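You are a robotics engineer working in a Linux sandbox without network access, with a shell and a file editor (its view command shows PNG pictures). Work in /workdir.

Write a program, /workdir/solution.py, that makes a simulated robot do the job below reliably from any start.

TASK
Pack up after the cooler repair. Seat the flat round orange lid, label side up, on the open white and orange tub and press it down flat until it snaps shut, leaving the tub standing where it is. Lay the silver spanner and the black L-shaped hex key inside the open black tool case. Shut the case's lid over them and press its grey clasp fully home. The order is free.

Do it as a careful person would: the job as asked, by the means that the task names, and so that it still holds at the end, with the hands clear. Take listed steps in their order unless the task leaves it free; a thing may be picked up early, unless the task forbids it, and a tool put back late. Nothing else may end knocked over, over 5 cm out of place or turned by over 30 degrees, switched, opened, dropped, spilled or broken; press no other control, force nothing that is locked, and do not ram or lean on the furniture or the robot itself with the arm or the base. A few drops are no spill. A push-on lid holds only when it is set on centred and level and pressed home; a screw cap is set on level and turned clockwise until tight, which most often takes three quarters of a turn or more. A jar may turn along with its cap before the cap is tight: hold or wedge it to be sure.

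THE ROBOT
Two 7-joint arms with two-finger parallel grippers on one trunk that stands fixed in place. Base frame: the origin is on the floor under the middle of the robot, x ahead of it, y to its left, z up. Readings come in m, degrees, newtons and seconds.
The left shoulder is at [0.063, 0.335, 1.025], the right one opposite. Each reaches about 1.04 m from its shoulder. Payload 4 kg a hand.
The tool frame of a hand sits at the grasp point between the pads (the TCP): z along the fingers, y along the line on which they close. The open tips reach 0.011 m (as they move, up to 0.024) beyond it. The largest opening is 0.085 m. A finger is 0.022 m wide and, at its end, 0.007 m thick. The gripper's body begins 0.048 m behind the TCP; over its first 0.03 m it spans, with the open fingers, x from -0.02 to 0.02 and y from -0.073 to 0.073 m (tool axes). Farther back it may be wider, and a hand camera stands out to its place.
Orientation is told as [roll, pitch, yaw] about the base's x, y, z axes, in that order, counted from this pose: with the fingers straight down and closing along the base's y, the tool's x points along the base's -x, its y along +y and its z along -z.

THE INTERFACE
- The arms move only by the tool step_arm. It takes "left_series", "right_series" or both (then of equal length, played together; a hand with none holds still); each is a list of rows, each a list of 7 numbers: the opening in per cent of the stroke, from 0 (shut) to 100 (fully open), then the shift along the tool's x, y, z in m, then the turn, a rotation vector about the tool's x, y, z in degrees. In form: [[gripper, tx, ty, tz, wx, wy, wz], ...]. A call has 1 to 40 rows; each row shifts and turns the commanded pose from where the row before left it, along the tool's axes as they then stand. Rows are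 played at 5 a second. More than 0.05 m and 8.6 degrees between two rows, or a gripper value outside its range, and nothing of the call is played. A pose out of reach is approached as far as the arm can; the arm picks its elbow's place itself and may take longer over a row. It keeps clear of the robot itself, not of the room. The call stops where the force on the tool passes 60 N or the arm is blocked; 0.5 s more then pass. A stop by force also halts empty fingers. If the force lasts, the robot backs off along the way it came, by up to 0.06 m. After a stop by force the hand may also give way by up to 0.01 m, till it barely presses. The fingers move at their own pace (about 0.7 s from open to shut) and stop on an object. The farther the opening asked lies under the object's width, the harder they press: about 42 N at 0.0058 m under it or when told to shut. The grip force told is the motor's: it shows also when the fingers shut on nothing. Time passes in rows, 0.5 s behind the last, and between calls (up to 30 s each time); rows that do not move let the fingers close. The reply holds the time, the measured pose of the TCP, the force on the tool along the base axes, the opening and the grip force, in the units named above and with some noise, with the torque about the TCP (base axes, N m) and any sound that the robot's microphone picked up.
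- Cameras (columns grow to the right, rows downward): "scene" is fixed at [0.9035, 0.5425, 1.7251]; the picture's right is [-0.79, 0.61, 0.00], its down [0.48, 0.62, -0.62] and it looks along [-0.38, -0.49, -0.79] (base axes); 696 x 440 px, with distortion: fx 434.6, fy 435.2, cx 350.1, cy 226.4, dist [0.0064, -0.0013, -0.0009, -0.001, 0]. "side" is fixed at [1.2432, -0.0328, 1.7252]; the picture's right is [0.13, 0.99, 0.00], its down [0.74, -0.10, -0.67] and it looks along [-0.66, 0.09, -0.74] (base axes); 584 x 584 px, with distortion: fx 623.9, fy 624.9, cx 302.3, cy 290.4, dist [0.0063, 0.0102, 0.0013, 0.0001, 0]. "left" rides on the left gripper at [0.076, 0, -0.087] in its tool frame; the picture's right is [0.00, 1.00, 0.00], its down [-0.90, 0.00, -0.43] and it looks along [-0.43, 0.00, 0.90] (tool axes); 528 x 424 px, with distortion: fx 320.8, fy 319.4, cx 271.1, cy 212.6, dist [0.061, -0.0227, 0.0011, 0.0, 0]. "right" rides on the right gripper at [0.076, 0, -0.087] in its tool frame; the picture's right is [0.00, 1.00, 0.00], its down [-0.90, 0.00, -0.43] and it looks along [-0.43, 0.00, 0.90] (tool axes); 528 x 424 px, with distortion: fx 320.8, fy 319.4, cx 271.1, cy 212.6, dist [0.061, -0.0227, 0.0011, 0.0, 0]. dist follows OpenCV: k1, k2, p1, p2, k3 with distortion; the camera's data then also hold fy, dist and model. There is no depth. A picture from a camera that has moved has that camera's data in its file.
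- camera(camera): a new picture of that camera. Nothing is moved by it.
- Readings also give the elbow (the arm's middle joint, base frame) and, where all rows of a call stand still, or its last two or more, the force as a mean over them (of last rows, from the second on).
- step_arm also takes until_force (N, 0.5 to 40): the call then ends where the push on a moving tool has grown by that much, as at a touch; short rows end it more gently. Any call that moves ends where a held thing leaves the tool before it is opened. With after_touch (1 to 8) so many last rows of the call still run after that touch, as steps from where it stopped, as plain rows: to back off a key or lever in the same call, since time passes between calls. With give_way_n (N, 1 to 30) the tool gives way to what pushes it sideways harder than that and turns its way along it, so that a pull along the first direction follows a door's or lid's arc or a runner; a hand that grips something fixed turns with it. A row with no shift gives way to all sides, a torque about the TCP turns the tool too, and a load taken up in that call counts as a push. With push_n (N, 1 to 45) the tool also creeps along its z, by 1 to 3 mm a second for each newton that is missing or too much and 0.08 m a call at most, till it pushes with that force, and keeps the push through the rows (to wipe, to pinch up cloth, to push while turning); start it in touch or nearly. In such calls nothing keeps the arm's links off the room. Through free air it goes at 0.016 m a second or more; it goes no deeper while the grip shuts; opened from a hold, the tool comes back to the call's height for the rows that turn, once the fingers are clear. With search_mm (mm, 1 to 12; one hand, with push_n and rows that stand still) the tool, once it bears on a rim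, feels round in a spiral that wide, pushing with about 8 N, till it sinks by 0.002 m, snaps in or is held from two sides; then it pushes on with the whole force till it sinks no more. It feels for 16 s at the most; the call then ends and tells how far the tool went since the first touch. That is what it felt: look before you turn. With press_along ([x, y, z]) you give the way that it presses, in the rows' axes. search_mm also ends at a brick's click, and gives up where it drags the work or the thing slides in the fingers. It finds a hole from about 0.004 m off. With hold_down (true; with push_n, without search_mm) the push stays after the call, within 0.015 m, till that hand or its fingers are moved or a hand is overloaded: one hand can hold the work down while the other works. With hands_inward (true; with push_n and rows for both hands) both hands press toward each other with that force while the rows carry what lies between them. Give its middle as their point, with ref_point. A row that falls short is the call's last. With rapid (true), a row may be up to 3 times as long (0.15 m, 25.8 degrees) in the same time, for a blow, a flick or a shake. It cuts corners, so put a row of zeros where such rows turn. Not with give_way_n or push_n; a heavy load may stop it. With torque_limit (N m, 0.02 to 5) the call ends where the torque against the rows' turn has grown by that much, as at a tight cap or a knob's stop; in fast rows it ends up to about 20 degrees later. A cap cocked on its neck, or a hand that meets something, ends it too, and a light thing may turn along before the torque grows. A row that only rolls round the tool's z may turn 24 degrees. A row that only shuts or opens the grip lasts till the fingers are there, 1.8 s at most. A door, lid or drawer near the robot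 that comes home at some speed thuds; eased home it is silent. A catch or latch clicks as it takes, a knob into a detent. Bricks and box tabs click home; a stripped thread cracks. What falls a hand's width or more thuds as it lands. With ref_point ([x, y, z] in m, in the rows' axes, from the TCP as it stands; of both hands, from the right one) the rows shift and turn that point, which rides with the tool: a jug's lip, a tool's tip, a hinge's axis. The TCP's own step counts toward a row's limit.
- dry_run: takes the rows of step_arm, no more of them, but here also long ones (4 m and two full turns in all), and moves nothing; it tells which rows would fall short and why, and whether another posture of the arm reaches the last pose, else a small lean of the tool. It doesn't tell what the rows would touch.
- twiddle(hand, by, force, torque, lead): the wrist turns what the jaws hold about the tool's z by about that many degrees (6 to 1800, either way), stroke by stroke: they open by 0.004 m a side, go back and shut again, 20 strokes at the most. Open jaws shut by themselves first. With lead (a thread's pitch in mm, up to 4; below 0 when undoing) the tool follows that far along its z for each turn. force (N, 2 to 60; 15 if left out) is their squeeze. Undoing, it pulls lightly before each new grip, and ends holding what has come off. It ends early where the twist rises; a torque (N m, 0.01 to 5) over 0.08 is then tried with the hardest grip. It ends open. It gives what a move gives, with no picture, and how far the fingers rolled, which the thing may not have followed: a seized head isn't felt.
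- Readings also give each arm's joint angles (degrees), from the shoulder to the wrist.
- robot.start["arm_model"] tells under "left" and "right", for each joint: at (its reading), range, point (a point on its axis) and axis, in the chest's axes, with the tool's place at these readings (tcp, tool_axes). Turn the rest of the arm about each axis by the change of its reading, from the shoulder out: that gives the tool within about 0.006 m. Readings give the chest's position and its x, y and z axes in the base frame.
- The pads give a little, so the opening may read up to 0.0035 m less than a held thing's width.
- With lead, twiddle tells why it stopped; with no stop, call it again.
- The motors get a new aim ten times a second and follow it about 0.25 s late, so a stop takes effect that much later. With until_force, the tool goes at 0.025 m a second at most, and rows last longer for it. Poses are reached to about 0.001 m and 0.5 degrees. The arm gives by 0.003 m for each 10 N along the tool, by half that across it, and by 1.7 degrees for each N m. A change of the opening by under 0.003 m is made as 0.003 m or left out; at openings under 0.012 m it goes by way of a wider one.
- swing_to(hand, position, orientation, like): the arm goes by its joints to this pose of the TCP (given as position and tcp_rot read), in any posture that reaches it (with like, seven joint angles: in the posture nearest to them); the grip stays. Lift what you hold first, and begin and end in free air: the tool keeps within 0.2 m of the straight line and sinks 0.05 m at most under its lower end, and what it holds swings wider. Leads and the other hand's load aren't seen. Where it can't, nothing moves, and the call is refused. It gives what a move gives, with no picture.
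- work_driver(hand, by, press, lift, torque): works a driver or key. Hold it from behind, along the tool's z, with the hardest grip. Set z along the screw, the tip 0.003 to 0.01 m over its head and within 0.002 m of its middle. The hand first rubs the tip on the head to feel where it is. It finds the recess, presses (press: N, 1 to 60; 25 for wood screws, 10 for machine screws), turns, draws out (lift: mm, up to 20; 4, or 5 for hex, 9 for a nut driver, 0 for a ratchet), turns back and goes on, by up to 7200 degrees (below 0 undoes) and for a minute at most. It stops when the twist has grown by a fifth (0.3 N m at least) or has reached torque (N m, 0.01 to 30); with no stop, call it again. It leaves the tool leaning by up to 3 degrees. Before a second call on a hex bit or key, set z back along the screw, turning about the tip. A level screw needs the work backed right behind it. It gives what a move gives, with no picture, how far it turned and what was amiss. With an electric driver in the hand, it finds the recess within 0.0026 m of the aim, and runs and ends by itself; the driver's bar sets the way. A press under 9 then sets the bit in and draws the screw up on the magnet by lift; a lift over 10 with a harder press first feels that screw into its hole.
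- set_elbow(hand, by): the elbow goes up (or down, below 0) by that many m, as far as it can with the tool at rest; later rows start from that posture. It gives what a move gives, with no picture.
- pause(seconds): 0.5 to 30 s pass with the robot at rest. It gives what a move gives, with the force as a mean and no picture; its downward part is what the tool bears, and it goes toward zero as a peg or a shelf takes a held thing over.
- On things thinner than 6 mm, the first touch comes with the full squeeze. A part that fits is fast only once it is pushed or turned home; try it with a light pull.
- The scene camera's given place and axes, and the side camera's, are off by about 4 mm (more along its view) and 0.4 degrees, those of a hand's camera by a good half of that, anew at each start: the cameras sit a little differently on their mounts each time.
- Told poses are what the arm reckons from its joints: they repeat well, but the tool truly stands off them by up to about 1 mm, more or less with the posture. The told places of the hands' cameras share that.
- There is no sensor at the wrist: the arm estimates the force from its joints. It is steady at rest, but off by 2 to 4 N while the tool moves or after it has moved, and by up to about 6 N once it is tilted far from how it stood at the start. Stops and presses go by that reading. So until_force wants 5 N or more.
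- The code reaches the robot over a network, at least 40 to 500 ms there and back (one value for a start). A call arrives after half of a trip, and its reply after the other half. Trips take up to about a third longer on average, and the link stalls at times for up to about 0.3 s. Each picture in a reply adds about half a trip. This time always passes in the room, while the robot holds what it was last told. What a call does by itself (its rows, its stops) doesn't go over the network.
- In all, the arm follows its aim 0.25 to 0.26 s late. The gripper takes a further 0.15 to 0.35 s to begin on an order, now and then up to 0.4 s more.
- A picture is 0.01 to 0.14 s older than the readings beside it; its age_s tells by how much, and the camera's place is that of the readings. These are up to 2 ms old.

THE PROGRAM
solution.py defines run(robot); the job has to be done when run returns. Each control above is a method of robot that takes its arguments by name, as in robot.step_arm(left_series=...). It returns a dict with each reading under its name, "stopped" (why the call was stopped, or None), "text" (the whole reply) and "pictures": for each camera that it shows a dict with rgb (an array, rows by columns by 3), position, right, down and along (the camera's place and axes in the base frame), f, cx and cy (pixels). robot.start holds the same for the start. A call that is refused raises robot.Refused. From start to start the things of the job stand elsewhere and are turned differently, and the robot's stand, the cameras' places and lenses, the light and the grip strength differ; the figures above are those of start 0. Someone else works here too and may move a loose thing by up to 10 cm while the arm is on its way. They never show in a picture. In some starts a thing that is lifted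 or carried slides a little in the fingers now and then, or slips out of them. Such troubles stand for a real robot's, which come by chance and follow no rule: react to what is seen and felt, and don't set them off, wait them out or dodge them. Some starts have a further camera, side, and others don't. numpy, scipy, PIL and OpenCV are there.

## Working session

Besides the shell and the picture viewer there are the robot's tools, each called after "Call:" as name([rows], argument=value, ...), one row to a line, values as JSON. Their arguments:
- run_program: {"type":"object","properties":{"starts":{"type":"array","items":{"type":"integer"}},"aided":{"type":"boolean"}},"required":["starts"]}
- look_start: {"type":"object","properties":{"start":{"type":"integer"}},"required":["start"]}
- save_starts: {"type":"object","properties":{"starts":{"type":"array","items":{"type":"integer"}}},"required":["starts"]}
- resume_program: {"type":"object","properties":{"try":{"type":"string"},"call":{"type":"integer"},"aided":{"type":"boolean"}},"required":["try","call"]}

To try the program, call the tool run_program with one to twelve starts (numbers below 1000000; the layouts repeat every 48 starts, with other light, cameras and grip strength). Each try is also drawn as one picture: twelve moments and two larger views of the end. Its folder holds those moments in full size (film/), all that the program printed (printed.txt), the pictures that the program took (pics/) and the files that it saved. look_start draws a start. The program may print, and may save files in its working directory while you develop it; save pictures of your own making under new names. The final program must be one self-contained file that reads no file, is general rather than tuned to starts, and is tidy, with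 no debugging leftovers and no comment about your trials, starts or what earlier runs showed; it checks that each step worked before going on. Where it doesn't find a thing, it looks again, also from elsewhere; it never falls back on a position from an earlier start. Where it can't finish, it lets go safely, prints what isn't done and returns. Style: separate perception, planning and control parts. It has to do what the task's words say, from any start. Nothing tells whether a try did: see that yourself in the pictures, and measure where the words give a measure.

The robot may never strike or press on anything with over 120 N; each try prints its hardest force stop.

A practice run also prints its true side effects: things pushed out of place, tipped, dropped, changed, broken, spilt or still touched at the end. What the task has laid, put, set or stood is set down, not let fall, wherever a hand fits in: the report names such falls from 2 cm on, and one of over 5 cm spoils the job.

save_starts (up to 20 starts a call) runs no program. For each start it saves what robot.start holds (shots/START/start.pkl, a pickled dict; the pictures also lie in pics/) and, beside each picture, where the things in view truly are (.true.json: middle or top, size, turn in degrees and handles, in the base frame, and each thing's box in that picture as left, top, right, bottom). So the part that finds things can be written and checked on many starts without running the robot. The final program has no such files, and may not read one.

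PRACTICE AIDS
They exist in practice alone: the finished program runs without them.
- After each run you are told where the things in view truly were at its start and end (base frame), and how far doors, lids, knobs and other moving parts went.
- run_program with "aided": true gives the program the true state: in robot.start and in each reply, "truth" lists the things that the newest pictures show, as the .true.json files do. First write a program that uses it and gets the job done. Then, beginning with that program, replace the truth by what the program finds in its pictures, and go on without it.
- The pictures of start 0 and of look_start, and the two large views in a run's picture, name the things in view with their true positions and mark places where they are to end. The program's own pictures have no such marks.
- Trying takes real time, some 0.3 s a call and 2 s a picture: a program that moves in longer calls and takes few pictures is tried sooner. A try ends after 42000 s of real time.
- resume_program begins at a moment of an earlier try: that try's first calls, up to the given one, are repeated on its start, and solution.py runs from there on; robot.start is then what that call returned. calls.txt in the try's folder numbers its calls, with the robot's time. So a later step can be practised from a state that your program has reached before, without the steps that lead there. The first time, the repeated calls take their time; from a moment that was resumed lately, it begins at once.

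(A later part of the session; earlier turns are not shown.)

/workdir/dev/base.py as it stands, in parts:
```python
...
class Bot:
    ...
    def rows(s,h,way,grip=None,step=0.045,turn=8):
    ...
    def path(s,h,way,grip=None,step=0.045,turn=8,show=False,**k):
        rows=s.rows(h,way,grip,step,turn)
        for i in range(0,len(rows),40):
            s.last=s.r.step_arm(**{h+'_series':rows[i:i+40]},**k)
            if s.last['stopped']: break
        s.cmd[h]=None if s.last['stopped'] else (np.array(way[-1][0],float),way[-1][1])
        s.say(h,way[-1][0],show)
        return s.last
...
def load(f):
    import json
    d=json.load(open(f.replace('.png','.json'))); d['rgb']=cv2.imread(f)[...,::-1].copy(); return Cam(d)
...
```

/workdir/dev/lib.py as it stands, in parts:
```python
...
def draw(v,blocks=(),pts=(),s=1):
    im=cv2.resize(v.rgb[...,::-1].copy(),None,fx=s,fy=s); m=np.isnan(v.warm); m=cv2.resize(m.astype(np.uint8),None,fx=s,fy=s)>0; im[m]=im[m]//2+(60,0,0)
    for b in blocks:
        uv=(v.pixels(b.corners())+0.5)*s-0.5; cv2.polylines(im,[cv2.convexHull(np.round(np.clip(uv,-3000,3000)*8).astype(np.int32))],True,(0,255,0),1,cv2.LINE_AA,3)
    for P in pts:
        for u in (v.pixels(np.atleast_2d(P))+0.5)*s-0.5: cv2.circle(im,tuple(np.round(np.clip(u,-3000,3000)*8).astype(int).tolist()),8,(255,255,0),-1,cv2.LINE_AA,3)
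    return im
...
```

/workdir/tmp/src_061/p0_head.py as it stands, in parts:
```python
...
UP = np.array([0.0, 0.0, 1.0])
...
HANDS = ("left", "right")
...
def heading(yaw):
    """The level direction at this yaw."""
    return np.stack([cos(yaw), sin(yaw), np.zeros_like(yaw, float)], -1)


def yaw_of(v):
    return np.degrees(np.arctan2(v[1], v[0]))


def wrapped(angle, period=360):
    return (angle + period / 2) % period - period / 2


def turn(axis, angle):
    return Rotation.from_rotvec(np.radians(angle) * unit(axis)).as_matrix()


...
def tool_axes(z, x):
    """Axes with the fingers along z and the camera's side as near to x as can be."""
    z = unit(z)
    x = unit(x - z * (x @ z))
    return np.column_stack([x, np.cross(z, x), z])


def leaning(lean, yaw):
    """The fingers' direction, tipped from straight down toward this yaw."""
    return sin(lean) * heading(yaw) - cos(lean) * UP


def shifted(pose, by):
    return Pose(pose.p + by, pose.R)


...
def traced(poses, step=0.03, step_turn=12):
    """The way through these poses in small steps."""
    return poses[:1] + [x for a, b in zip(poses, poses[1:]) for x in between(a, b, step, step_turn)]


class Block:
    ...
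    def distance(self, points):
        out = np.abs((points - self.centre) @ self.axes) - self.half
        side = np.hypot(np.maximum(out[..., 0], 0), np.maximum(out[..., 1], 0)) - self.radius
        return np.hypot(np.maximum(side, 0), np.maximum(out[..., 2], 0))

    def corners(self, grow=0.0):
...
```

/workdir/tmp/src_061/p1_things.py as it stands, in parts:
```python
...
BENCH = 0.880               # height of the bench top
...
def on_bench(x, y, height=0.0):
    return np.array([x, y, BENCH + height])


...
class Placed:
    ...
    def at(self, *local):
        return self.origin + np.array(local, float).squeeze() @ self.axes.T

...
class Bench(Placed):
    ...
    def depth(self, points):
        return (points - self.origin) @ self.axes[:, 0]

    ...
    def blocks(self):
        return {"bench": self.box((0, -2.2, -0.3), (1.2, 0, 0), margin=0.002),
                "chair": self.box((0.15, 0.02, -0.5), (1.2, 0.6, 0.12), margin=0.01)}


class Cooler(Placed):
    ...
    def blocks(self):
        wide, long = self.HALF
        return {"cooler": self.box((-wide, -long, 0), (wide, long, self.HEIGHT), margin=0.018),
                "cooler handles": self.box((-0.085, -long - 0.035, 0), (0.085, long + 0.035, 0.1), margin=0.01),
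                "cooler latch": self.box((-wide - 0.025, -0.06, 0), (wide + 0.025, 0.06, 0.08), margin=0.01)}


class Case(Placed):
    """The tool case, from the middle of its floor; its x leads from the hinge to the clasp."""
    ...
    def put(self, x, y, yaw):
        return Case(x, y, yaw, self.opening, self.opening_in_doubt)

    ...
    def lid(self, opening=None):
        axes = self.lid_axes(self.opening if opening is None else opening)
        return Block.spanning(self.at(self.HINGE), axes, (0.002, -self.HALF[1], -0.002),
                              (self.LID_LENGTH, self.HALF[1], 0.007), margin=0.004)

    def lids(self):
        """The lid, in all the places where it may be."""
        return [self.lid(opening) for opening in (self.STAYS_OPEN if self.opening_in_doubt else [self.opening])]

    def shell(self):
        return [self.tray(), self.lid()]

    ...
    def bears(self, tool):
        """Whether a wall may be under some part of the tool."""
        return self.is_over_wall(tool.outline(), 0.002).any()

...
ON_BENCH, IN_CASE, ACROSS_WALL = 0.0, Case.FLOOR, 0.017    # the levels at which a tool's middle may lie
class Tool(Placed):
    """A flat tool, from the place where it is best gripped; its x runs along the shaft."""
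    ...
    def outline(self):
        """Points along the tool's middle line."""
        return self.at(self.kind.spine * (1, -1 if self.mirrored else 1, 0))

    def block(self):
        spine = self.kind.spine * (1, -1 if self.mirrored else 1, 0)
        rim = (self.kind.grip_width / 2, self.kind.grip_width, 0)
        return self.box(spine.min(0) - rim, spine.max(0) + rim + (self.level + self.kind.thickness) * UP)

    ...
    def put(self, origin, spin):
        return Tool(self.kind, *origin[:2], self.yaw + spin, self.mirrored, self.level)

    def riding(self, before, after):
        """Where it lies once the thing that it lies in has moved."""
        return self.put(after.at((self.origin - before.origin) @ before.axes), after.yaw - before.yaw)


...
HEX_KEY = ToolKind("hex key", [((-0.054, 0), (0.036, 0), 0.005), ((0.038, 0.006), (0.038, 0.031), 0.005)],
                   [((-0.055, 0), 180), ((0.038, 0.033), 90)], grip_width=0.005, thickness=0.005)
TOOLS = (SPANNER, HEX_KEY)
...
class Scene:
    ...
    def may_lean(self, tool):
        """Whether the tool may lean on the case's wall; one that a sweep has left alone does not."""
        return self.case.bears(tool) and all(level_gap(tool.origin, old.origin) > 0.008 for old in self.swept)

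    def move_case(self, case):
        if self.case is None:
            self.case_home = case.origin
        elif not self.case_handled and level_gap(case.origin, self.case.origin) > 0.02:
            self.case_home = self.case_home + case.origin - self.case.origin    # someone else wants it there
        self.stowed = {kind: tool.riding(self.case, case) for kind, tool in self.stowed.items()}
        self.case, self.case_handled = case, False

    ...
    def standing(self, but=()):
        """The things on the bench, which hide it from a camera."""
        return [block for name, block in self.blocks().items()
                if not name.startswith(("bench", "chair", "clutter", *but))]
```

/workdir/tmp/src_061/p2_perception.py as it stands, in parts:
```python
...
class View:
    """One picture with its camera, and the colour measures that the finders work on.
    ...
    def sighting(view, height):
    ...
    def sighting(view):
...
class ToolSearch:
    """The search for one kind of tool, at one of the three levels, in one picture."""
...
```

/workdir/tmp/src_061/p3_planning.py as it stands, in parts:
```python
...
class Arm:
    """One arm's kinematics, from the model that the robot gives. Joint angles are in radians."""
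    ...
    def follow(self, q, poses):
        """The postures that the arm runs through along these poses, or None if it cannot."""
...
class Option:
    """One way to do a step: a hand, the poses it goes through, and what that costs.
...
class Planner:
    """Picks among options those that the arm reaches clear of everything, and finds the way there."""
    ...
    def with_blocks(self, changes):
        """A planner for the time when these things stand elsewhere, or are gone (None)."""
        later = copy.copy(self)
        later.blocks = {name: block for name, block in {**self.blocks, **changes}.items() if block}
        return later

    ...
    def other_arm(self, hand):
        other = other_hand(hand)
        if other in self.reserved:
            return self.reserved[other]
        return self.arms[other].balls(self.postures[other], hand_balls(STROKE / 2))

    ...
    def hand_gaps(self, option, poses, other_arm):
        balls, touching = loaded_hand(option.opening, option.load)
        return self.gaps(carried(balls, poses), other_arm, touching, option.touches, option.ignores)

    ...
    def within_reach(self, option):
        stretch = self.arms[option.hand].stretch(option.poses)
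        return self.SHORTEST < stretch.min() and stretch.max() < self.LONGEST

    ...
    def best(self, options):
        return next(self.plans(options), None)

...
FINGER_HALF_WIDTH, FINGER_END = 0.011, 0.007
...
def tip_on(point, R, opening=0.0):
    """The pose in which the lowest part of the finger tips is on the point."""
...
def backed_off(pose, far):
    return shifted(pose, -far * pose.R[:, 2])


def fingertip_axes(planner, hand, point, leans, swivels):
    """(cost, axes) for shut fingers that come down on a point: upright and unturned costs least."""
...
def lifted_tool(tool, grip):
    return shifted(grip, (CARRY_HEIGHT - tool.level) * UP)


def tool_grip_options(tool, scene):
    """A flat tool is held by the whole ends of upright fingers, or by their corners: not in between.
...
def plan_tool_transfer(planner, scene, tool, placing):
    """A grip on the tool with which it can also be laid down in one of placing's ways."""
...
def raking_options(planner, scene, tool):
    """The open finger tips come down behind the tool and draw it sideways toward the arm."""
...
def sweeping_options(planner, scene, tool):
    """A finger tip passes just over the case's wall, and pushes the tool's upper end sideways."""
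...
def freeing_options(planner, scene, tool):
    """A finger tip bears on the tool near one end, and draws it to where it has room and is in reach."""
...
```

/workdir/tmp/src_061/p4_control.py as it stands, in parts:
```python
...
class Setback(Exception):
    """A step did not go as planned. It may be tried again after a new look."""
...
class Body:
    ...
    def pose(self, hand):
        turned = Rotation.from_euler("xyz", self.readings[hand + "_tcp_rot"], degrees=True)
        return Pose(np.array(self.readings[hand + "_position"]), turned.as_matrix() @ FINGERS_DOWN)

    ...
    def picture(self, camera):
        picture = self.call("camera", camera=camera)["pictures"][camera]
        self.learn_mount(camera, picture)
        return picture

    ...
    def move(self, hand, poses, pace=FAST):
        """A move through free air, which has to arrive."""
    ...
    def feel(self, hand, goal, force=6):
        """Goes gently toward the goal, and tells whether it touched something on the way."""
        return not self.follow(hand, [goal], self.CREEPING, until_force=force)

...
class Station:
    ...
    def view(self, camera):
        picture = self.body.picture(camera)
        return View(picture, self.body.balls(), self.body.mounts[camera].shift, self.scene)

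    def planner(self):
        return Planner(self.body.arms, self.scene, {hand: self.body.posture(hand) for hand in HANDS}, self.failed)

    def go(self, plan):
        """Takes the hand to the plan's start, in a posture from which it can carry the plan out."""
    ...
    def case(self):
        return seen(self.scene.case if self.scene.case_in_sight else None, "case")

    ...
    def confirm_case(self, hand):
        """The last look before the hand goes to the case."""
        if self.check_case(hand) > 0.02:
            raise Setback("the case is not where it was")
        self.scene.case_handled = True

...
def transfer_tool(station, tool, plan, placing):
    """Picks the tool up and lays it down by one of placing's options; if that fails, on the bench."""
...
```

View /workdir/runs/066_start237/film.png

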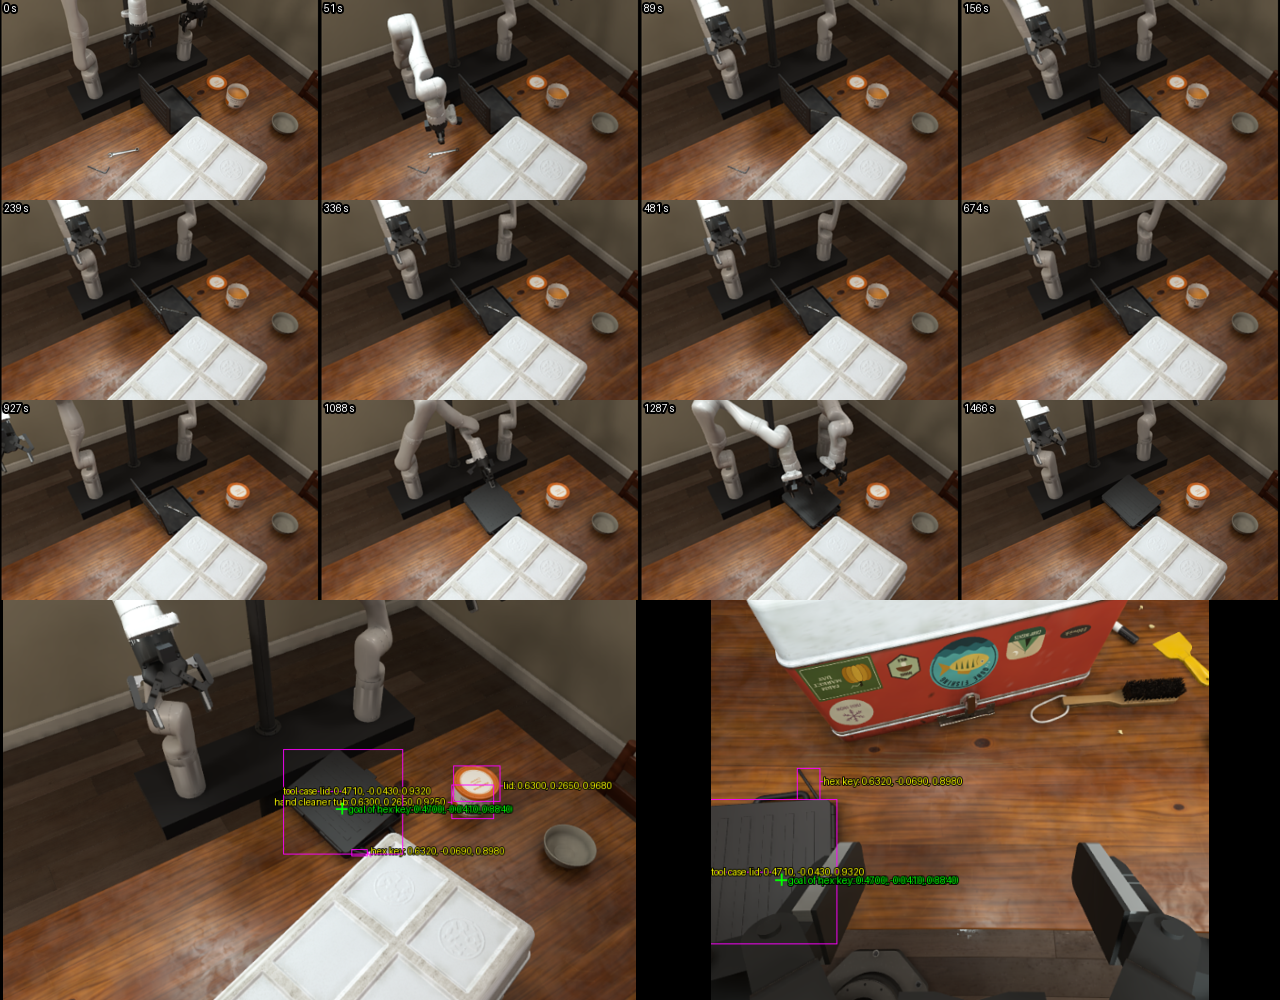

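```bash
cd /workdir && sed -n 488,500p runs/066_start237/trace.txt | cut -c1-200; sed -n 120,128p src/p2_perception.py; cat > dev/t_237c.py <<'EOF'
exec(open('/workdir/dev/lib.py').read())
warnings.simplefilter('ignore')
def unplain(x):
    if isinstance(x,tuple) and x and isinstance(x[0],str):
        if x[0]=='obj':
            o=object.__new__(globals()[x[1]]); vars(o).update(unplain(x[2])); return o
        if x[0]=='kind': return {k.name:k for k in TOOLS}[x[1]]
        if x[0]=='dict': return {unplain(k):unplain(v) for k,v in x[1]}
    if isinstance(x,list): return [unplain(v) for v in x]
    return x
D=pickle.load(open('/workdir/runs/066_start237/scenes.pkl','rb'))
sc,Q=unplain(D[3][0]),D[3][1]
st=pickle.load(open('/workdir/shots/3/start.pkl','rb')); arms={h:Arm(st,h) for h in HANDS}
if __name__=='__main__':
  for tool in(Tool(HEX_KEY,0.646,-0.126,206,True),Tool(HEX_KEY,0.648,-0.160,131,False)):
    pl=Planner(arms,sc,Q)
    print('bears',sc.case.bears(tool))
    for name,f in(('stow',lambda:plan_tool_transfer(pl,sc,tool,stowing_options)),('relay',lambda:plan_tool_transfer(pl,sc,tool,relay_options)),('sweep',lambda:pl.best(sweeping_options(pl,sc,tool))),('rake',lambda:pl.best(raking_options(pl,sc,tool))),('free',lambda:pl.best(freeing_options(pl,sc,tool)))):
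        p=f(); print(name,p and (p.hand,round(p.cost,2),p.poses[1].p.round(3),p.poses[2].p.round(3),p.poses[1].R[:,2].round(2)))
EOF
python3 dev/t_237c.py; ls runs/066_start237/pics/*.png | wc -l
```

```text
      find_tool None 3.9s
      find_clutter [<<run_path>.Block object at 0x7f83ff657c40>, <<run_path>.Block object at 0x7f83 0.1s
328 1050 move<travel<go l [0.4422, 0.1994, 1.0592] F [0.4, -0.7, 0.7] w 0.0848   
329 1051 move<travel<go l [0.4398, 0.1993, 1.058] F [1.0, -1.4, 0.5] w 0.0848   
330 VIEW 119 left look_for<stow_tool<<lambda> 
331 1054 move<travel<go l [0.4393, 0.3597, 1.3503] F [1.2, 1.6, -2.0] w 0.0848   
      find_tool None 0.3s
      find_tool None 0.3s
      find_tool [0.5627 0.0121] 28.5 0.004 2.5s
      find_stray_tool [0.5627 0.0121] 28.5 0.004 3.1s
      plan_tool_transfer None 0.0s
332 VIEW 120 left glance<carry_out 
333 VIEW 121 right glance<carry_out 


def work_area(height, step, around=None, reach=0.16):
    """A level grid of points over the part of the bench that the arms reach, or round a place."""
    low, high = ((0.2, -0.9), (1.06, 0.72)) if around is None else (around[:2] - reach, around[:2] + reach)
    x, y = np.meshgrid(np.arange(low[0], high[0], step), np.arange(low[1], high[1], step), indexing="ij")
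    return np.stack([x, y, np.full_like(x, BENCH + height)], -1)


bears True
stow None
relay None
sweep None
rake None
free None
bears True
stow None
relay None
sweep None
rake None
free None
150
```

```bash
cd /workdir && cat > dev/t_237d.py <<'EOF'
__name__='x'
exec(open('/workdir/dev/t_237c.py').read())
fs=sorted(glob.glob('/workdir/runs/066_start237/pics/*.png'),key=lambda f:int(os.path.basename(f).split('_')[0]))
Vs=pickle.load(open('/workdir/runs/066_start237/views.pkl','rb'))
fs=[f for f in fs if not os.path.basename(f).startswith('000')]
print(len(fs),len(Vs))
f=fs[len(fs)-len(Vs)+119]; print(f)
sc=unplain(D[11][0]); d=picture(f); v=View(d,Vs[119]['balls'],np.zeros(3),sc); v.rgb=(255*(d['rgb']/255.)**0.6).astype(np.uint8)
t,q=ToolSearch(v,HEX_KEY,sc,ACROSS_WALL).sighting(sc.case.at(0.02,0,0)); print(t.origin,t.yaw,t.level,q,sc.case.bears(t))
cv2.imwrite('/workdir/tmp/m.png',draw(v,sc.case.shell(),[t.outline()+0.0195*UP],2))
print(sc.case.origin,sc.case.opening,sc.case.opening_in_doubt,[(b.centre.round(2)) for b in sc.clutter])
EOF
python3 dev/t_237d.py
```

```text
150 150
/workdir/runs/066_start237/pics/736_left.png
[0.55191574 0.01157277 0.88      ] 28.0 0.004 0.496548367275177 True
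[ 0.50300906 -0.05641843  0.88      ] 104.5 False [array([0.89, 0.36, 0.9 ]), array([ 0.86, -0.77,  0.9 ])]
```

View /workdir/tmp/m.png

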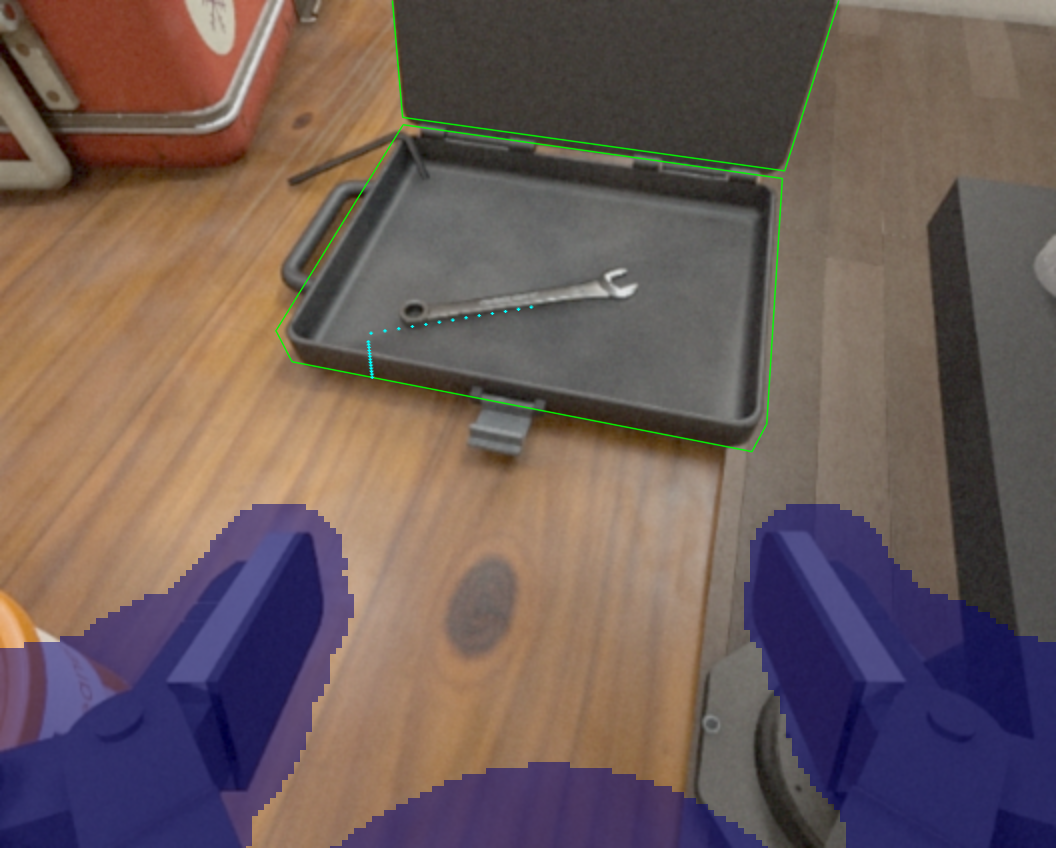

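```bash
cd /workdir && grep -n "stroke_options\|fingertip_axes\|credit(" src/*.py | cut -c1-170; cat > dev/t_237e.py <<'EOF'
__name__='x'
exec(open('/workdir/dev/t_237c.py').read())
def stroke_options(planner, points, touches, leans=(0, 12, 22, 31, 38)):
    for hand in HANDS:
        for cost, R in fingertip_axes(planner, hand, points[0], leans, SW):
            poses = [tip_on(point, R) for point in points]
            yield Option(cost, hand, [backed_off(poses[0], 0.12), *poses, shifted(poses[-1], 0.03 * UP),
                                      backed_off(poses[-1], 0.1)], touches=touches)
for SW in((0,-30,30),(0,-30,30,-60,60),(0,-30,30,-60,60,-90,90)):
  print(SW)
  for tool in(Tool(HEX_KEY,0.646,-0.126,206,True),Tool(HEX_KEY,0.653,-0.123,216,True),Tool(HEX_KEY,0.648,-0.160,131,False),Tool(HEX_KEY,0.648,-0.160,131,True)):
    pl=Planner(arms,sc,Q)
    for name,f in(('sweep',lambda:pl.best(sweeping_options(pl,sc,tool))),('free',lambda:pl.best(freeing_options(pl,sc,tool)))):
        t=time.time();p=f(); print('  ',tool.yaw,name,p and (p.hand,round(p.cost,2),p.poses[1].p.round(3),p.poses[2].p.round(3),p.poses[1].R[:,2].round(2)),round(time.time()-t,1))
EOF
python3 dev/t_237e.py
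```

```text
src/p2_perception.py:535:def credit(scene, kind, level, points, yaw):
src/p2_perception.py:610:            trust = credit(self.scene, self.kind, self.level, places, yaw)
src/p2_perception.py:627:        trust = credit(self.scene, kind, level, place, pose[2])
src/p3_planning.py:394:def fingertip_axes(planner, hand, point, leans, swivels):
src/p3_planning.py:403:def stroke_options(planner, points, touches, leans=(0, 12, 22, 31, 38)):
src/p3_planning.py:406:        for cost, R in fingertip_axes(planner, hand, points[0], leans, (0, -30, 30)):
src/p3_planning.py:610:        for option in stroke_options(planner, [borne - 0.03 * way, borne + 0.05 * way], ("case",)):
src/p3_planning.py:627:        for option in stroke_options(planner, [point, point + shifts[i]], ("bench",)):
src/p3_planning.py:717:        for cost, R in fingertip_axes(planner, hand, point, (0, 20, 33, 45, 54), (0, -30, 30, -60, 60)):
src/p3_planning.py:861:    return stroke_options(planner, points, ("lid", "tub"), (0, 12, 22, 31, 38, 45, 52, 60))
src/p4_control.py:643:    plan = station.go_by(stroke_options(station.planner(), [scene.lid, goal], ("lid", "bench")), "slide the lid")
(0, -30, 30)
   206 sweep None 0.5
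   206 free None 2.4
   216 sweep None 0.4
   216 free None 2.3
   131 sweep None 0.4
   131 free None 2.2
   131 sweep None 0.4
   131 free None 2.5
(0, -30, 30, -60, 60)
   206 sweep None 0.7
   206 free None 4.4
   216 sweep None 0.6
   216 free None 3.9
   131 sweep None 0.8
   131 free ('right', np.float64(1.89), array([ 0.666, -0.196,  0.91 ]), array([ 0.654, -0.265,  0.91 ]), array([ 0.18,  0.59, -0.79])) 3.0
   131 sweep None 0.6
   131 free ('right', np.float64(1.97), array([ 0.666, -0.196,  0.91 ]), array([ 0.65 , -0.285,  0.91 ]), array([ 0.18,  0.59, -0.79])) 2.8
(0, -30, 30, -60, 60, -90, 90)
   206 sweep None 0.8
   206 free None 4.0
   216 sweep None 0.5
   216 free None 3.1
   131 sweep None 0.5
   131 free ('right', np.float64(1.89), array([ 0.666, -0.196,  0.91 ]), array([ 0.654, -0.265,  0.91 ]), array([ 0.18,  0.59, -0.79])) 3.2
   131 sweep None 0.8
   131 free ('right', np.float64(1.97), array([ 0.666, -0.196,  0.91 ]), array([ 0.65 , -0.285,  0.91 ]), array([ 0.18,  0.59, -0.79])) 3.9
```

```bash
cd /workdir && sed -n 738,784p src/p3_planning.py; sed -n 1,34p src/p3_planning.py; cat dev/ed.py
```

```text
DRAG_OPENING = 0.06


def case_drag_options(planner, case, shift):
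    """Both finger tips, wide apart, bear on the shut case and slide it without turning it."""
    top = case.at(0, 0, Case.TOP)
    for hand, lean, swivel in itertools.product(HANDS, (0, 20, 32, 42, 50), (0, -30, 30)):
        outward = yaw_of(top - planner.arms[hand].shoulder) + swivel
        down = tip_on(top, tool_axes(leaning(lean, outward), heading(outward)), DRAG_OPENING)
        there = shifted(down, shift)
        yield Option(lean / 50 + abs(swivel) / 200, hand,
                     [backed_off(down, 0.11), shifted(down, 0.015 * UP), down, there, shifted(there, 0.03 * UP),
                      backed_off(there, 0.11)], DRAG_OPENING, ("case", *Case.LIDS))


def plan_case_shift(planner, scene):
    """The least shift of the case that brings its clasp within easy reach; None if there is none.

    A stiff clasp is brought nearer, where both arms push harder.
    """
    case, others = scene.case, scene.standing(but=("case", "clasp")) + scene.clutter
    inward = yaw_of(on_bench(0.2, 0) - case.origin)

    def room(shift):
        points = case.at(np.mgrid[-0.1:0.135:0.029, -0.165:0.135:0.029, :1].reshape(3, -1).T) + shift
        return min(*(block.distance(points).min() for block in others), scene.bench.depth(points).min() + 0.03)

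    found, least_room = [], min(0.015, room(np.zeros(3)) - 0.002)
    for far, swivel in [(0, 0), *itertools.product((0.04, 0.08, 0.12, 0.16), (0, -40, 40))]:
        shift = far * heading(inward + swivel)
        if found and min(found)[0] < 2.6 + 6 * far:
            break
        if min(room(part * shift) for part in (0.33, 0.66, 1)) > least_room:
            there = case.put(*(case.origin + shift)[:2], case.yaw)
            pinch = plan_clasping(planner.with_blocks(there.blocks()), there)
            if pinch:
                firmness = min(planner.arms[pinch.hand].firmest_push(there.at(Case.CLASP)),
                               planner.arms[other_hand(pinch.hand)].firmest_push(there.origin))
                weakness = 0.4 * max(55 - firmness, 0) * scene.clasp_is_stiff
                found.append((pinch.cost + weakness + 6 * far + (far > 0), tuple(shift)))
    return np.array(min(found)[1]) if found else None


# ---------------------------------------------------------------- ways to put the lid on the tub

OVER_EDGE = 0.028   # the lid's middle stays this far inside the bench's edge
# ================================================================ planning

STROKE = 0.085      # the gripper's largest opening


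def tip_reach(opening):
    """How far the finger tips stand beyond the TCP; they swing forward as they shut."""
    return np.sqrt(0.0575 ** 2 - (0.037 - (STROKE - opening) / 2) ** 2) - 0.033


FINGER_BALLS = 10   # so many of a hand's balls, the first ones, are its fingers


def hand_balls(opening):
    """Balls (x, y, z, radius in the tool's axes) that fill the hand up to the wrist."""
    tip, half = tip_reach(opening), opening / 2
    finger = [(x, half + 0.004, tip - back, 0.007) for x in (-0.005, 0.005) for back in (0.007, 0.019)]
    finger += [(0, half + 0.008, tip - 0.033, 0.013)]
    linkage = [(0, half + 0.015, tip - 0.05, 0.018), (0, 0.039 + 0.38 * half, -0.052, 0.02),
               (0, 0.046 + 0.15 * half, -0.075, 0.019), (0.056, 0.027, -0.15, 0.024)]
    middle = [(0, 0, -0.07, 0.028), (-0.04, 0, -0.1, 0.024), (0.081, 0, -0.097, 0.026),
              (0.056, 0, -0.15, 0.024), (0, 0, -0.31, 0.06)]
    middle += [(0, 0, z, 0.043) for z in (-0.11, -0.145, -0.18, -0.215, -0.255)]
    mirror = np.array([1, -1, 1, 1])
    return np.vstack([finger, finger * mirror, linkage, linkage * mirror, middle])


def carried(balls, poses):
    """The balls in the base frame, for each of these poses of the tool."""
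    places, axes = np.array([pose.p for pose in poses]), np.array([pose.R for pose in poses])
    centres = places[:, None] + np.einsum("nij,bj->nbi", axes, balls[:, :3])
    return np.concatenate([centres, np.broadcast_to(balls[:, 3:], (*centres.shape[:2], 1))], -1)


def sub(part,old,new,count=1):
    import glob
    p=glob.glob(f'/workdir/src/{part}_*.py')[0] if len(part)==2 else part; s=open(p).read()
    assert s.count(old)>=1,('missing',old); assert count!=1 or s.count(old)==1,('many',old)
    open(p,'w').write(s.replace(old,new))
```

```bash
cd /workdir && cat > dev/e1.py <<'EOF'
from dev.ed import sub
# --- perception: the whole wall is searched; a stowed tool's edge is judged on the floor
sub('p2','''def credit(scene, kind, level, points, yaw):
    """How far a line at this yaw through each point may be trusted: shadows run along walls and along tools."""''',
'''def credit(view, scene, kind, level, points, yaw):
    """How far a line at this yaw through each point may be trusted: shadows run along walls and along tools."""''')
sub('p2','''    for tool in scene.stowed.values():
        if abs(wrapped(yaw - tool.yaw, 180)) < 15:
            doubtful |= np.abs((points - tool.origin) @ tool.axes[:, 1]) < 0.02
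''','''    on_floor = view.eye + (points - view.eye) * (BENCH + IN_CASE - view.eye[2]) / (points - view.eye)[..., 2:]
    for tool in scene.stowed.values():
        if abs(wrapped(yaw - tool.yaw, 180)) < 20:
            doubtful |= np.abs((on_floor - tool.origin) @ tool.axes[:, 1]) < 0.02
''')
sub('p2','trust = credit(self.scene, self.kind, self.level, places, yaw)','trust = credit(self.view, self.scene, self.kind, self.level, places, yaw)')
sub('p2','place, values = on_bench(*pose[:2]), view','place, values = on_bench(*pose[:2], self.height), view')
sub('p2','trust = credit(self.scene, kind, level, place, pose[2])','trust = credit(view, self.scene, kind, level, place, pose[2])')
sub('p2','most = 6000 if','most = 9000 if')
sub('p2','scene, around if flat is None else flat.origin, ACROSS_WALL)','scene, flat and flat.origin, ACROSS_WALL)')
# --- planning
sub('p3','''def stroke_options(planner, points, touches, leans=(0, 12, 22, 31, 38)):''','''def stroke_options(planner, points, touches, leans=(0, 12, 22, 31, 38), swivels=(0, -30, 30)):''')
sub('p3','fingertip_axes(planner, hand, points[0], leans, (0, -30, 30))','fingertip_axes(planner, hand, points[0], leans, swivels)')
sub('p3','''FINGER_HALF_WIDTH, FINGER_END = 0.011, 0.007
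''','''FINGER_HALF_WIDTH, FINGER_END = 0.011, 0.007
WIDE_SWIVELS = (0, -30, 30, -60, 60)    # of a leaning hand, off the direction from its shoulder
''')
sub('p3','(0, 20, 33, 45, 54), (0, -30, 30, -60, 60))','(0, 20, 33, 45, 54), WIDE_SWIVELS)')
sub('p3','''[borne - 0.03 * way, borne + 0.05 * way], ("case",)):''','''[borne - 0.03 * way, borne + 0.05 * way], ("case",),
                                     swivels=WIDE_SWIVELS):''')
sub('p3','''[point, point + shifts[i]], ("bench",)):''','''[point, point + shifts[i]], ("bench",), swivels=WIDE_SWIVELS):''')
sub('p3','''            option.cost += costs[i] + 30 * max(0.04 - room(point[None, None])[0], 0)
            yield option
''','''            option.cost += costs[i] + 30 * max(0.04 - room(point[None, None])[0], 0)
            yield option


DRAG_OPENING = 0.06


def case_can_slide(scene, shift, loose=()):
    """Whether the case stays on the bench and clear of everything, also of these loose tools, on this shift."""
    case = scene.case
    others = scene.standing(but=("case", "clasp")) + scene.clutter + [tool.block() for tool in loose]
    foot = case.at(np.mgrid[-0.1:0.135:0.029, -0.165:0.135:0.029, :1].reshape(3, -1).T)
    points = np.vstack([foot, *(lid.corners() for lid in case.lids())])

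    def room(part):
        return min(*(block.distance(points + part * shift).min() for block in others),
                   scene.bench.depth(foot + part * shift).min() + 0.03)

    return min(map(room, (0.33, 0.66, 1))) > min(0.015, room(0) - 0.002)


def tugging_options(planner, scene, tool):
    """Both finger tips push on a wall from inside, and slide the open case until the tool can be gripped."""
    case, rides = scene.case, scene.may_lean(tool) or tool.level == IN_CASE
    loose = [other for other in scene.tools.values() if other.kind is not tool.kind] + [tool] * (not rides)
    for far, quarter in itertools.product((0.06, 0.09, 0.12), range(4)):
        way, later = heading(case.yaw + 90 * quarter), copy.copy(scene)
        later.move_case(case.put(*(case.origin + far * way)[:2], case.yaw))
        moved = tool.riding(case, later.case) if rides else tool
        grip = case_can_slide(scene, far * way, loose) and planner.with_blocks(later.case.blocks()).best(
            tool_grip_options(moved, later))
        start = case.at(0, 0, Case.WALL - 0.011) + (Case.INNER[quarter % 2] - 0.03) * way
        for hand, lean, side in itertools.product(HANDS, (0, -20, 20, -35, 35), (1, -1)) if grip else ():
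            down = tip_on(start, tool_axes(leaning(lean, yaw_of(way)), side * way), DRAG_OPENING)
            drawn = shifted(down, (far + 0.03 - FINGER_HALF_WIDTH) * way)
            off = shifted(drawn, 0.03 * UP - 0.015 * way)
            yield Option(grip.cost + 6 * far + abs(lean) / 50, hand,
                         [backed_off(down, 0.11), down, drawn, off, backed_off(off, 0.1)], DRAG_OPENING,
                         ("case", "case handle", "clasp"), case=later.case, tool=moved)
''')
sub('p3','''
DRAG_OPENING = 0.06


def case_drag_options''','''
def case_drag_options''')
sub('p3','''    case, others = scene.case, scene.standing(but=("case", "clasp")) + scene.clutter
    inward = yaw_of(on_bench(0.2, 0) - case.origin)

    def room(shift):
        points = case.at(np.mgrid[-0.1:0.135:0.029, -0.165:0.135:0.029, :1].reshape(3, -1).T) + shift
        return min(*(block.distance(points).min() for block in others), scene.bench.depth(points).min() + 0.03)

    found, least_room = [], min(0.015, room(np.zeros(3)) - 0.002)
''','''    case, found = scene.case, []
    inward = yaw_of(on_bench(0.2, 0) - case.origin)
''')
sub('p3','if min(room(part * shift) for part in (0.33, 0.66, 1)) > least_room:','if case_can_slide(scene, shift):')
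# --- control
sub('p4','''def check_stowed(''','''def tug_case(station, tool, plan):
    """Slides the open case aside, to get at a tool that is hemmed in."""
    body, scene, hand, (_, down, drawn, *away) = station.body, station.scene, station.go(plan).hand, plan.poses
    station.confirm_case(hand)
    body.grip(hand, plan.opening)
    body.move(hand, [backed_off(down, 0.03)], body.BRISK)
    if body.feel(hand, down, 8):
        raise Setback("the fingers met something in the case")
    if not body.follow(hand, [drawn], body.SLOW, until_force=20):
        raise Setback("the case does not slide")
    scene.move_case(plan.case)
    scene.case_handled, scene.last_known[tool.kind] = True, plan.tool.origin
    body.move(hand, away, body.BRISK)


def check_stowed(''')
sub('p4','''    for move, options in ((sweep_tool, sweeping_options), (rake_tool, raking_options), (free_tool, freeing_options)):
''','''    for move, options in ((sweep_tool, sweeping_options), (rake_tool, raking_options),
                          (free_tool, freeing_options), (tug_case, tugging_options)):
''')
EOF
PYTHONPATH=. python3 dev/e1.py && awk 'length>120' src/*.py; sed -n '/^def plan_holding/,/^def case_drag_options/p' src/p3_planning.py | tail -8
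cat > dev/t_237f.py <<'EOF'
__name__='x'
exec(open('/workdir/dev/t_237c.py').read())
for tool in(Tool(HEX_KEY,0.646,-0.126,206,True),Tool(HEX_KEY,0.653,-0.123,216,True),Tool(HEX_KEY,0.648,-0.160,131,False)):
    pl=Planner(arms,sc,Q)
    t=time.time();p=pl.best(tugging_options(pl,sc,tool)); print(tool.yaw,p and (p.hand,round(p.cost,2),p.poses[1].p.round(3),p.poses[2].p.round(3),p.poses[1].R[:,2].round(2),p.case.origin),round(time.time()-t,1))
fs=[f for f in sorted(glob.glob('/workdir/runs/066_start237/pics/*.png'),key=lambda f:int(os.path.basename(f).split('_')[0])) if not os.path.basename(f).startswith('000')]
Vs=pickle.load(open('/workdir/runs/066_start237/views.pkl','rb'))
k=0
for f,w in zip(fs,Vs):
    if w['where'].startswith('look_for') and w['call']>10 and k<13:
        s=unplain(D[min(k,11)][0]); k+=1; v=View(picture(f),w['balls'],np.zeros(3),s); t0=time.time()
        t,q=ToolSearch(v,HEX_KEY,s,ACROSS_WALL).sighting(None); print(os.path.basename(f),t and (t.origin[:2].round(3),round(t.yaw),t.level,round(q,2)),round(time.time()-t0,1))
EOF
python3 dev/t_237f.py
```

```text
def plan_holding(planner, pinch, case):
    later = planner.supposing(pinch.hand, pinch.postures[0]).reserving(pinch)
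    return later.best(holding_options(planner, other_hand(pinch.hand), case))


def case_drag_options(planner, case, shift):
206 None 0.3
216 None 0.4
131 None 0.5
177_left.png (array([0.585, 0.077]), 273, 0.0, np.float64(0.36)) 4.7
218_right.png (array([ 0.648, -0.138]), 218, 0.0, np.float64(0.47)) 4.5
260_left.png (array([ 0.656, -0.129]), 221, 0.0, np.float64(0.6)) 4.8
303_left.png (array([ 0.654, -0.13 ]), 221, 0.0, np.float64(0.49)) 3.9
347_right.png (array([ 0.664, -0.118]), 19, 0.0, np.float64(0.32)) 4.0
391_left.png (array([0.574, 0.083]), 94, 0.0, np.float64(0.34)) 4.5
434_right.png (array([ 0.649, -0.131]), 207, 0.0, np.float64(0.42)) 4.6
477_right.png (array([0.582, 0.081]), 272, 0.0, np.float64(0.34)) 5.0
517_left.png (array([ 0.651, -0.13 ]), 225, 0.0, np.float64(0.35)) 4.2
612_right.png (array([ 0.65 , -0.136]), 214, 0.0, np.float64(0.35)) 4.3
654_right.png (array([0.579, 0.031]), 72, 0.004, np.float64(0.31)) 4.6
695_left.png (array([ 0.658, -0.125]), 225, 0.0, np.float64(0.45)) 4.4
736_left.png (array([0.554, 0.012]), 28, 0.004, np.float64(0.51)) 5.1
```

```bash
cd /workdir && cat > dev/t_237g.py <<'EOF'
__name__='x'
exec(open('/workdir/dev/t_237c.py').read())
s=unplain(D[11][0]); print([(t.origin,t.yaw) for t in s.stowed.values()])
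tool=Tool(HEX_KEY,0.646,-0.126,206,True); pl=Planner(arms,sc,Q); case=sc.case
for far,quarter in itertools.product((0.06,0.09,0.12),range(4)):
    way, later = heading(case.yaw + 90 * quarter), copy.copy(sc)
    later.move_case(case.put(*(case.origin + far * way)[:2], case.yaw)); moved=tool.riding(case,later.case)
    opts=list(tool_grip_options(moved,later)); p2=pl.with_blocks(later.case.blocks()); g=p2.best(opts)
    print(far,quarter,case_can_slide(sc,far*way),len(opts),g and (g.hand,round(g.cost,2),g.lean,g.off_middle))
    if quarter==0:
        for o in opts:
            if p2.within_reach(o):
                G=p2.hand_gaps(o,traced(o.poses),p2.other_arm(o.hand)).min(1)
                if G.min()>-0.01: print('    ',o.hand,o.lean,o.side,o.off_middle,G.min().round(3),(['arm']+list(p2.blocks))[G.argmin()])
EOF
python3 dev/t_237g.py
```

```text
[(array([ 0.51973891, -0.04427645,  0.88      ]), np.float64(26.05000000000001))]
0.06 0 True 68 None
     right 0 -1 -0.014 -0.009 case handle
     left -22 -1 -0.042 -0.009 case lid
     right -22 -1 -0.042 -0.009 case lid
0.06 1 False 68 None
0.06 2 True 68 None
0.06 3 True 68 None
0.09 0 True 68 None
     left -22 -1 -0.042 -0.009 case lid
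     right -22 -1 -0.042 -0.009 case lid
0.09 1 False 68 None
0.09 2 True 68 None
0.09 3 False 68 None
0.12 0 False 68 None
     left -22 -1 -0.042 -0.009 case lid
     right -22 -1 -0.042 -0.009 case lid
0.12 1 False 68 None
0.12 2 True 68 None
0.12 3 False 68 None
```

```bash
cd /workdir && cat > dev/t_237g.py <<'EOF'
__name__='x'
exec(open('/workdir/dev/t_237c.py').read())
pl=Planner(arms,sc,Q); case=sc.case
for tool in (Tool(HEX_KEY,0.648,-0.128,208,True),Tool(HEX_KEY,0.655,-0.124,210,True)):
  for far,quarter in ((0,0),(0.06,0),(0.09,0)):
    way, later = heading(case.yaw + 90 * quarter), copy.copy(sc)
    later.move_case(case.put(*(case.origin + far * way)[:2], case.yaw)); moved=tool.riding(case,later.case)
    p2=pl.with_blocks(later.case.blocks()); rows=[]
    for off,lean,roll,side,hand in itertools.product((0,-0.014,-0.028,-0.042),(0,-22,22),(0,-15,15,-25,25),(1,-1),HANDS):
        R=turn(moved.axes[:,0],roll)@tool_axes(leaning(lean,moved.yaw),side*moved.axes[:,0]); g=tip_on(moved.at(off,0,0),R,0.024 if roll else 0.005)
        o=Option(0,hand,[backed_off(g,0.11),g,lifted_tool(moved,g)],0.024,('bench','case'))
        if p2.within_reach(o):
            G=p2.hand_gaps(o,traced(o.poses),p2.other_arm(o.hand)).min(1); rows.append((G.min().round(3),hand,off,lean,roll,side,(['arm']+list(p2.blocks))[G.argmin()]))
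    print(far,*[tuple(map(str,r)) for r in sorted(rows,reverse=True)[:4]],sep='\n   ')
    print('   upright',[tuple(map(str,r)) for r in sorted(rows,reverse=True) if r[3]==0==r[4]][:1])
    print('   others',[bool(p2.best(f(p2,later,moved))) for f in(sweeping_options,freeing_options)])
EOF
python3 dev/t_237g.py
```

```text
0
   ('0.001', 'right', '0', '0', '15', '-1', 'case')
   ('0.001', 'left', '0', '0', '15', '-1', 'case')
   ('0.0', 'right', '-0.042', '0', '15', '1', 'case handle')
   ('0.0', 'right', '-0.042', '-22', '15', '-1', 'case handle')
   upright [('-0.004', 'right', '0', '0', '0', '-1', 'case handle')]
   others [False, False]
0.06
   ('0.001', 'right', '0', '0', '15', '-1', 'case')
   ('0.001', 'left', '0', '0', '15', '-1', 'case')
   ('0.0', 'right', '-0.042', '-22', '15', '-1', 'case handle')
   ('0.0', 'left', '-0.042', '0', '15', '1', 'case handle')
   upright [('-0.004', 'right', '0', '0', '0', '-1', 'case handle')]
   others [False, True]
0.09
   ('0.001', 'right', '0', '0', '15', '-1', 'case')
   ('0.001', 'left', '0', '0', '15', '-1', 'case')
   ('0.0', 'right', '-0.042', '-22', '15', '-1', 'case handle')
   ('0.0', 'left', '-0.042', '0', '15', '1', 'case handle')
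   upright [('-0.004', 'right', '0', '0', '0', '-1', 'case handle')]
   others [False, True]
0
   ('0.005', 'right', '-0.042', '0', '15', '1', 'case handle')
   ('0.004', 'right', '-0.042', '-22', '15', '-1', 'case handle')
   ('0.004', 'left', '-0.042', '-22', '15', '-1', 'case handle')
   ('0.001', 'right', '-0.042', '0', '25', '1', 'case handle')
   upright [('-0.008', 'right', '0', '0', '0', '-1', 'case handle')]
   others [False, False]
0.06
   ('0.005', 'left', '-0.042', '0', '15', '1', 'case handle')
   ('0.005', 'left', '-0.042', '0', '15', '-1', 'case handle')
   ('0.004', 'right', '-0.042', '-22', '15', '-1', 'case handle')
   ('0.004', 'left', '-0.042', '-22', '15', '-1', 'case handle')
   upright [('-0.008', 'right', '0', '0', '0', '-1', 'case handle')]
   others [False, True]
0.09
   ('0.005', 'left', '-0.042', '0', '15', '1', 'case handle')
   ('0.005', 'left', '-0.042', '0', '15', '-1', 'case handle')
   ('0.004', 'right', '-0.042', '-22', '15', '-1', 'case handle')
   ('0.004', 'left', '-0.042', '-22', '15', '-1', 'case handle')
   upright []
   others [False, True]
```

```bash
cd /workdir && cp tmp/src_061/p3_planning.py tmp/src_061/p4_control.py src/ && sed -n '/^class Block/,/^def /p' src/p0_head.py && cat > dev/e2.py <<'EOF'
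from dev.ed import sub
sub('p2','''            doubtful |= np.abs((on_floor - tool.origin) @ tool.axes[:, 1]) < 0.02
''','''            doubtful |= np.abs((on_floor - tool.origin) @ tool.axes[:, 1]) < (0.02 if level == IN_CASE else 0.03)
''')
sub('p3','''def stroke_options(planner, points, touches, leans=(0, 12, 22, 31, 38)):''','''def stroke_options(planner, points, touches, leans=(0, 12, 22, 31, 38), swivels=(0, -30, 30)):''')
sub('p3','fingertip_axes(planner, hand, points[0], leans, (0, -30, 30))','fingertip_axes(planner, hand, points[0], leans, swivels)')
sub('p3','''FINGER_HALF_WIDTH, FINGER_END = 0.011, 0.007
''','''FINGER_HALF_WIDTH, FINGER_END = 0.011, 0.007
WIDE_SWIVELS = (0, -30, 30, -60, 60)    # of a leaning hand, off the direction from its shoulder
''')
sub('p3','(0, 20, 33, 45, 54), (0, -30, 30, -60, 60))','(0, 20, 33, 45, 54), WIDE_SWIVELS)')
sub('p3','''        for option in stroke_options(planner, [borne - 0.03 * way, borne + 0.05 * way], ("case",)):''','''        stroke = [borne - 0.03 * way, borne + 0.05 * way]
        for option in stroke_options(planner, stroke, ("case",), swivels=WIDE_SWIVELS):''')
sub('p3','''[point, point + shifts[i]], ("bench",)):''','''[point, point + shifts[i]], ("bench",), swivels=WIDE_SWIVELS):''')
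sub('p3','''    def reserving(self, plan):''','''    def brushing(self):
        """A planner for work in a tight spot, which keeps no spare room between the hand and the case."""
        parts = {name: copy.copy(block) for name, block in self.blocks.items() if name.startswith(("case", "clasp"))}
        for block in parts.values():
            block.margin -= 0.009
        return self.with_blocks(parts)

    def reserving(self, plan):''')
sub('p4','''    scene, planner = station.scene, station.planner()
    relay = plan_tool_transfer(planner, scene, tool, relay_options)
    if relay:
        return transfer_tool(station, tool, relay, relay_options)
    for move, options in ((sweep_tool, sweeping_options), (rake_tool, raking_options), (free_tool, freeing_options)):
        plan = planner.best(options(planner, scene, tool))
        if plan:
            return move(station, tool, plan)
''','''    nudges = (sweep_tool, sweeping_options), (rake_tool, raking_options), (free_tool, freeing_options)
    for planner in (station.planner(), station.planner().brushing()):
        relay = plan_tool_transfer(planner, station.scene, tool, relay_options)
        if relay:
            return transfer_tool(station, tool, relay, relay_options)
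        for nudge, options in nudges:
            plan = planner.best(options(planner, station.scene, tool))
            if plan:
                return nudge(station, tool, plan)
''')
EOF
PYTHONPATH=. python3 dev/e2.py && awk 'length>120' src/*.py
cat > dev/t_237f.py <<'EOF'
__name__='x'
exec(open('/workdir/dev/t_237c.py').read())
for tool in(Tool(HEX_KEY,0.646,-0.126,206,True),Tool(HEX_KEY,0.653,-0.123,216,True),Tool(HEX_KEY,0.656,-0.129,221,True),Tool(HEX_KEY,0.648,-0.138,218,False)):
    pl=Planner(arms,sc,Q).brushing()
    for name,f in(('relay',lambda:plan_tool_transfer(pl,sc,tool,relay_options)),('sweep',lambda:pl.best(sweeping_options(pl,sc,tool))),('free',lambda:pl.best(freeing_options(pl,sc,tool)))):
        t=time.time();p=f(); print(tool.yaw,name,p and (p.hand,round(p.cost,2),p.poses[1].p.round(3),p.poses[2].p.round(3),p.poses[1].R[:,2].round(2)),round(time.time()-t,1))
fs=[f for f in sorted(glob.glob('/workdir/runs/066_start237/pics/*.png'),key=lambda f:int(os.path.basename(f).split('_')[0])) if not os.path.basename(f).startswith('000')]
Vs=pickle.load(open('/workdir/runs/066_start237/views.pkl','rb'))
s=unplain(D[11][0]); v=View(picture(fs[119]),Vs[119]['balls'],np.zeros(3),s)
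t,q=ToolSearch(v,HEX_KEY,s,ACROSS_WALL).sighting(None); print(t and (t.origin[:2].round(3),round(t.yaw),t.level,round(q,2)))
EOF
python3 dev/t_237f.py
```

```text
class Block:
    """A box, whose upright edges may be rounded out by a radius: with no width, a cylinder."""

    def __init__(self, centre, half, axes=np.eye(3), radius=0.0, margin=0.005):
        self.centre, self.half, self.axes = np.asarray(centre, float), np.asarray(half, float), axes
        self.radius, self.margin = radius, margin

    @classmethod
    def spanning(cls, origin, axes, low, high, **more):
        low, high = np.array(low), np.array(high)
        return cls(origin + axes @ (low + high) / 2, (high - low) / 2, axes, **more)

    def distance(self, points):
        out = np.abs((points - self.centre) @ self.axes) - self.half
        side = np.hypot(np.maximum(out[..., 0], 0), np.maximum(out[..., 1], 0)) - self.radius
        return np.hypot(np.maximum(side, 0), np.maximum(out[..., 2], 0))

    def corners(self, grow=0.0):
        signs = np.array(list(itertools.product((-1, 1), repeat=3)))
        points = signs * (self.half + grow)
        if self.radius:
            points = (points[:, None] + self.radius * heading(np.arange(0, 360, 30))).reshape(-1, 3)
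        return self.centre + points @ self.axes.T


206 relay None 0.7
206 sweep None 0.7
206 free ('left', np.float64(4.14), array([ 0.688, -0.098,  0.91 ]), array([ 0.673, -0.187,  0.91 ]), array([ 0.26, -0.56, -0.79])) 5.0
216 relay ('right', np.float64(2.36), array([ 0.688, -0.098,  0.907]), array([ 0.688, -0.098,  0.955]), array([ 0.3 ,  0.22, -0.93])) 4.7
216 sweep ('left', np.float64(3.57), array([ 0.653, -0.161,  0.934]), array([ 0.606, -0.096,  0.934]), array([-0.11, -0.6 , -0.79])) 0.9
216 free ('left', np.float64(3.54), array([ 0.691, -0.089,  0.91 ]), array([ 0.676, -0.177,  0.91 ]), array([ 0.26, -0.56, -0.79])) 4.2
221 relay None 0.5
221 sweep ('left', np.float64(3.07), array([ 0.645, -0.154,  0.934]), array([ 0.593, -0.094,  0.934]), array([ 0.2 , -0.58, -0.79])) 0.9
221 free ('left', np.float64(2.94), array([ 0.693, -0.095,  0.911]), array([ 0.681, -0.164,  0.911]), array([ 0.22, -0.47, -0.86])) 4.2
218 relay None 0.4
218 sweep None 0.6
218 free ('left', np.float64(3.0), array([ 0.68 , -0.104,  0.911]), array([ 0.689, -0.153,  0.911]), array([ 0.5 , -0.36, -0.79])) 3.4
(array([0.523, 0.095]), 92, 0.0, np.float64(0.41))
```

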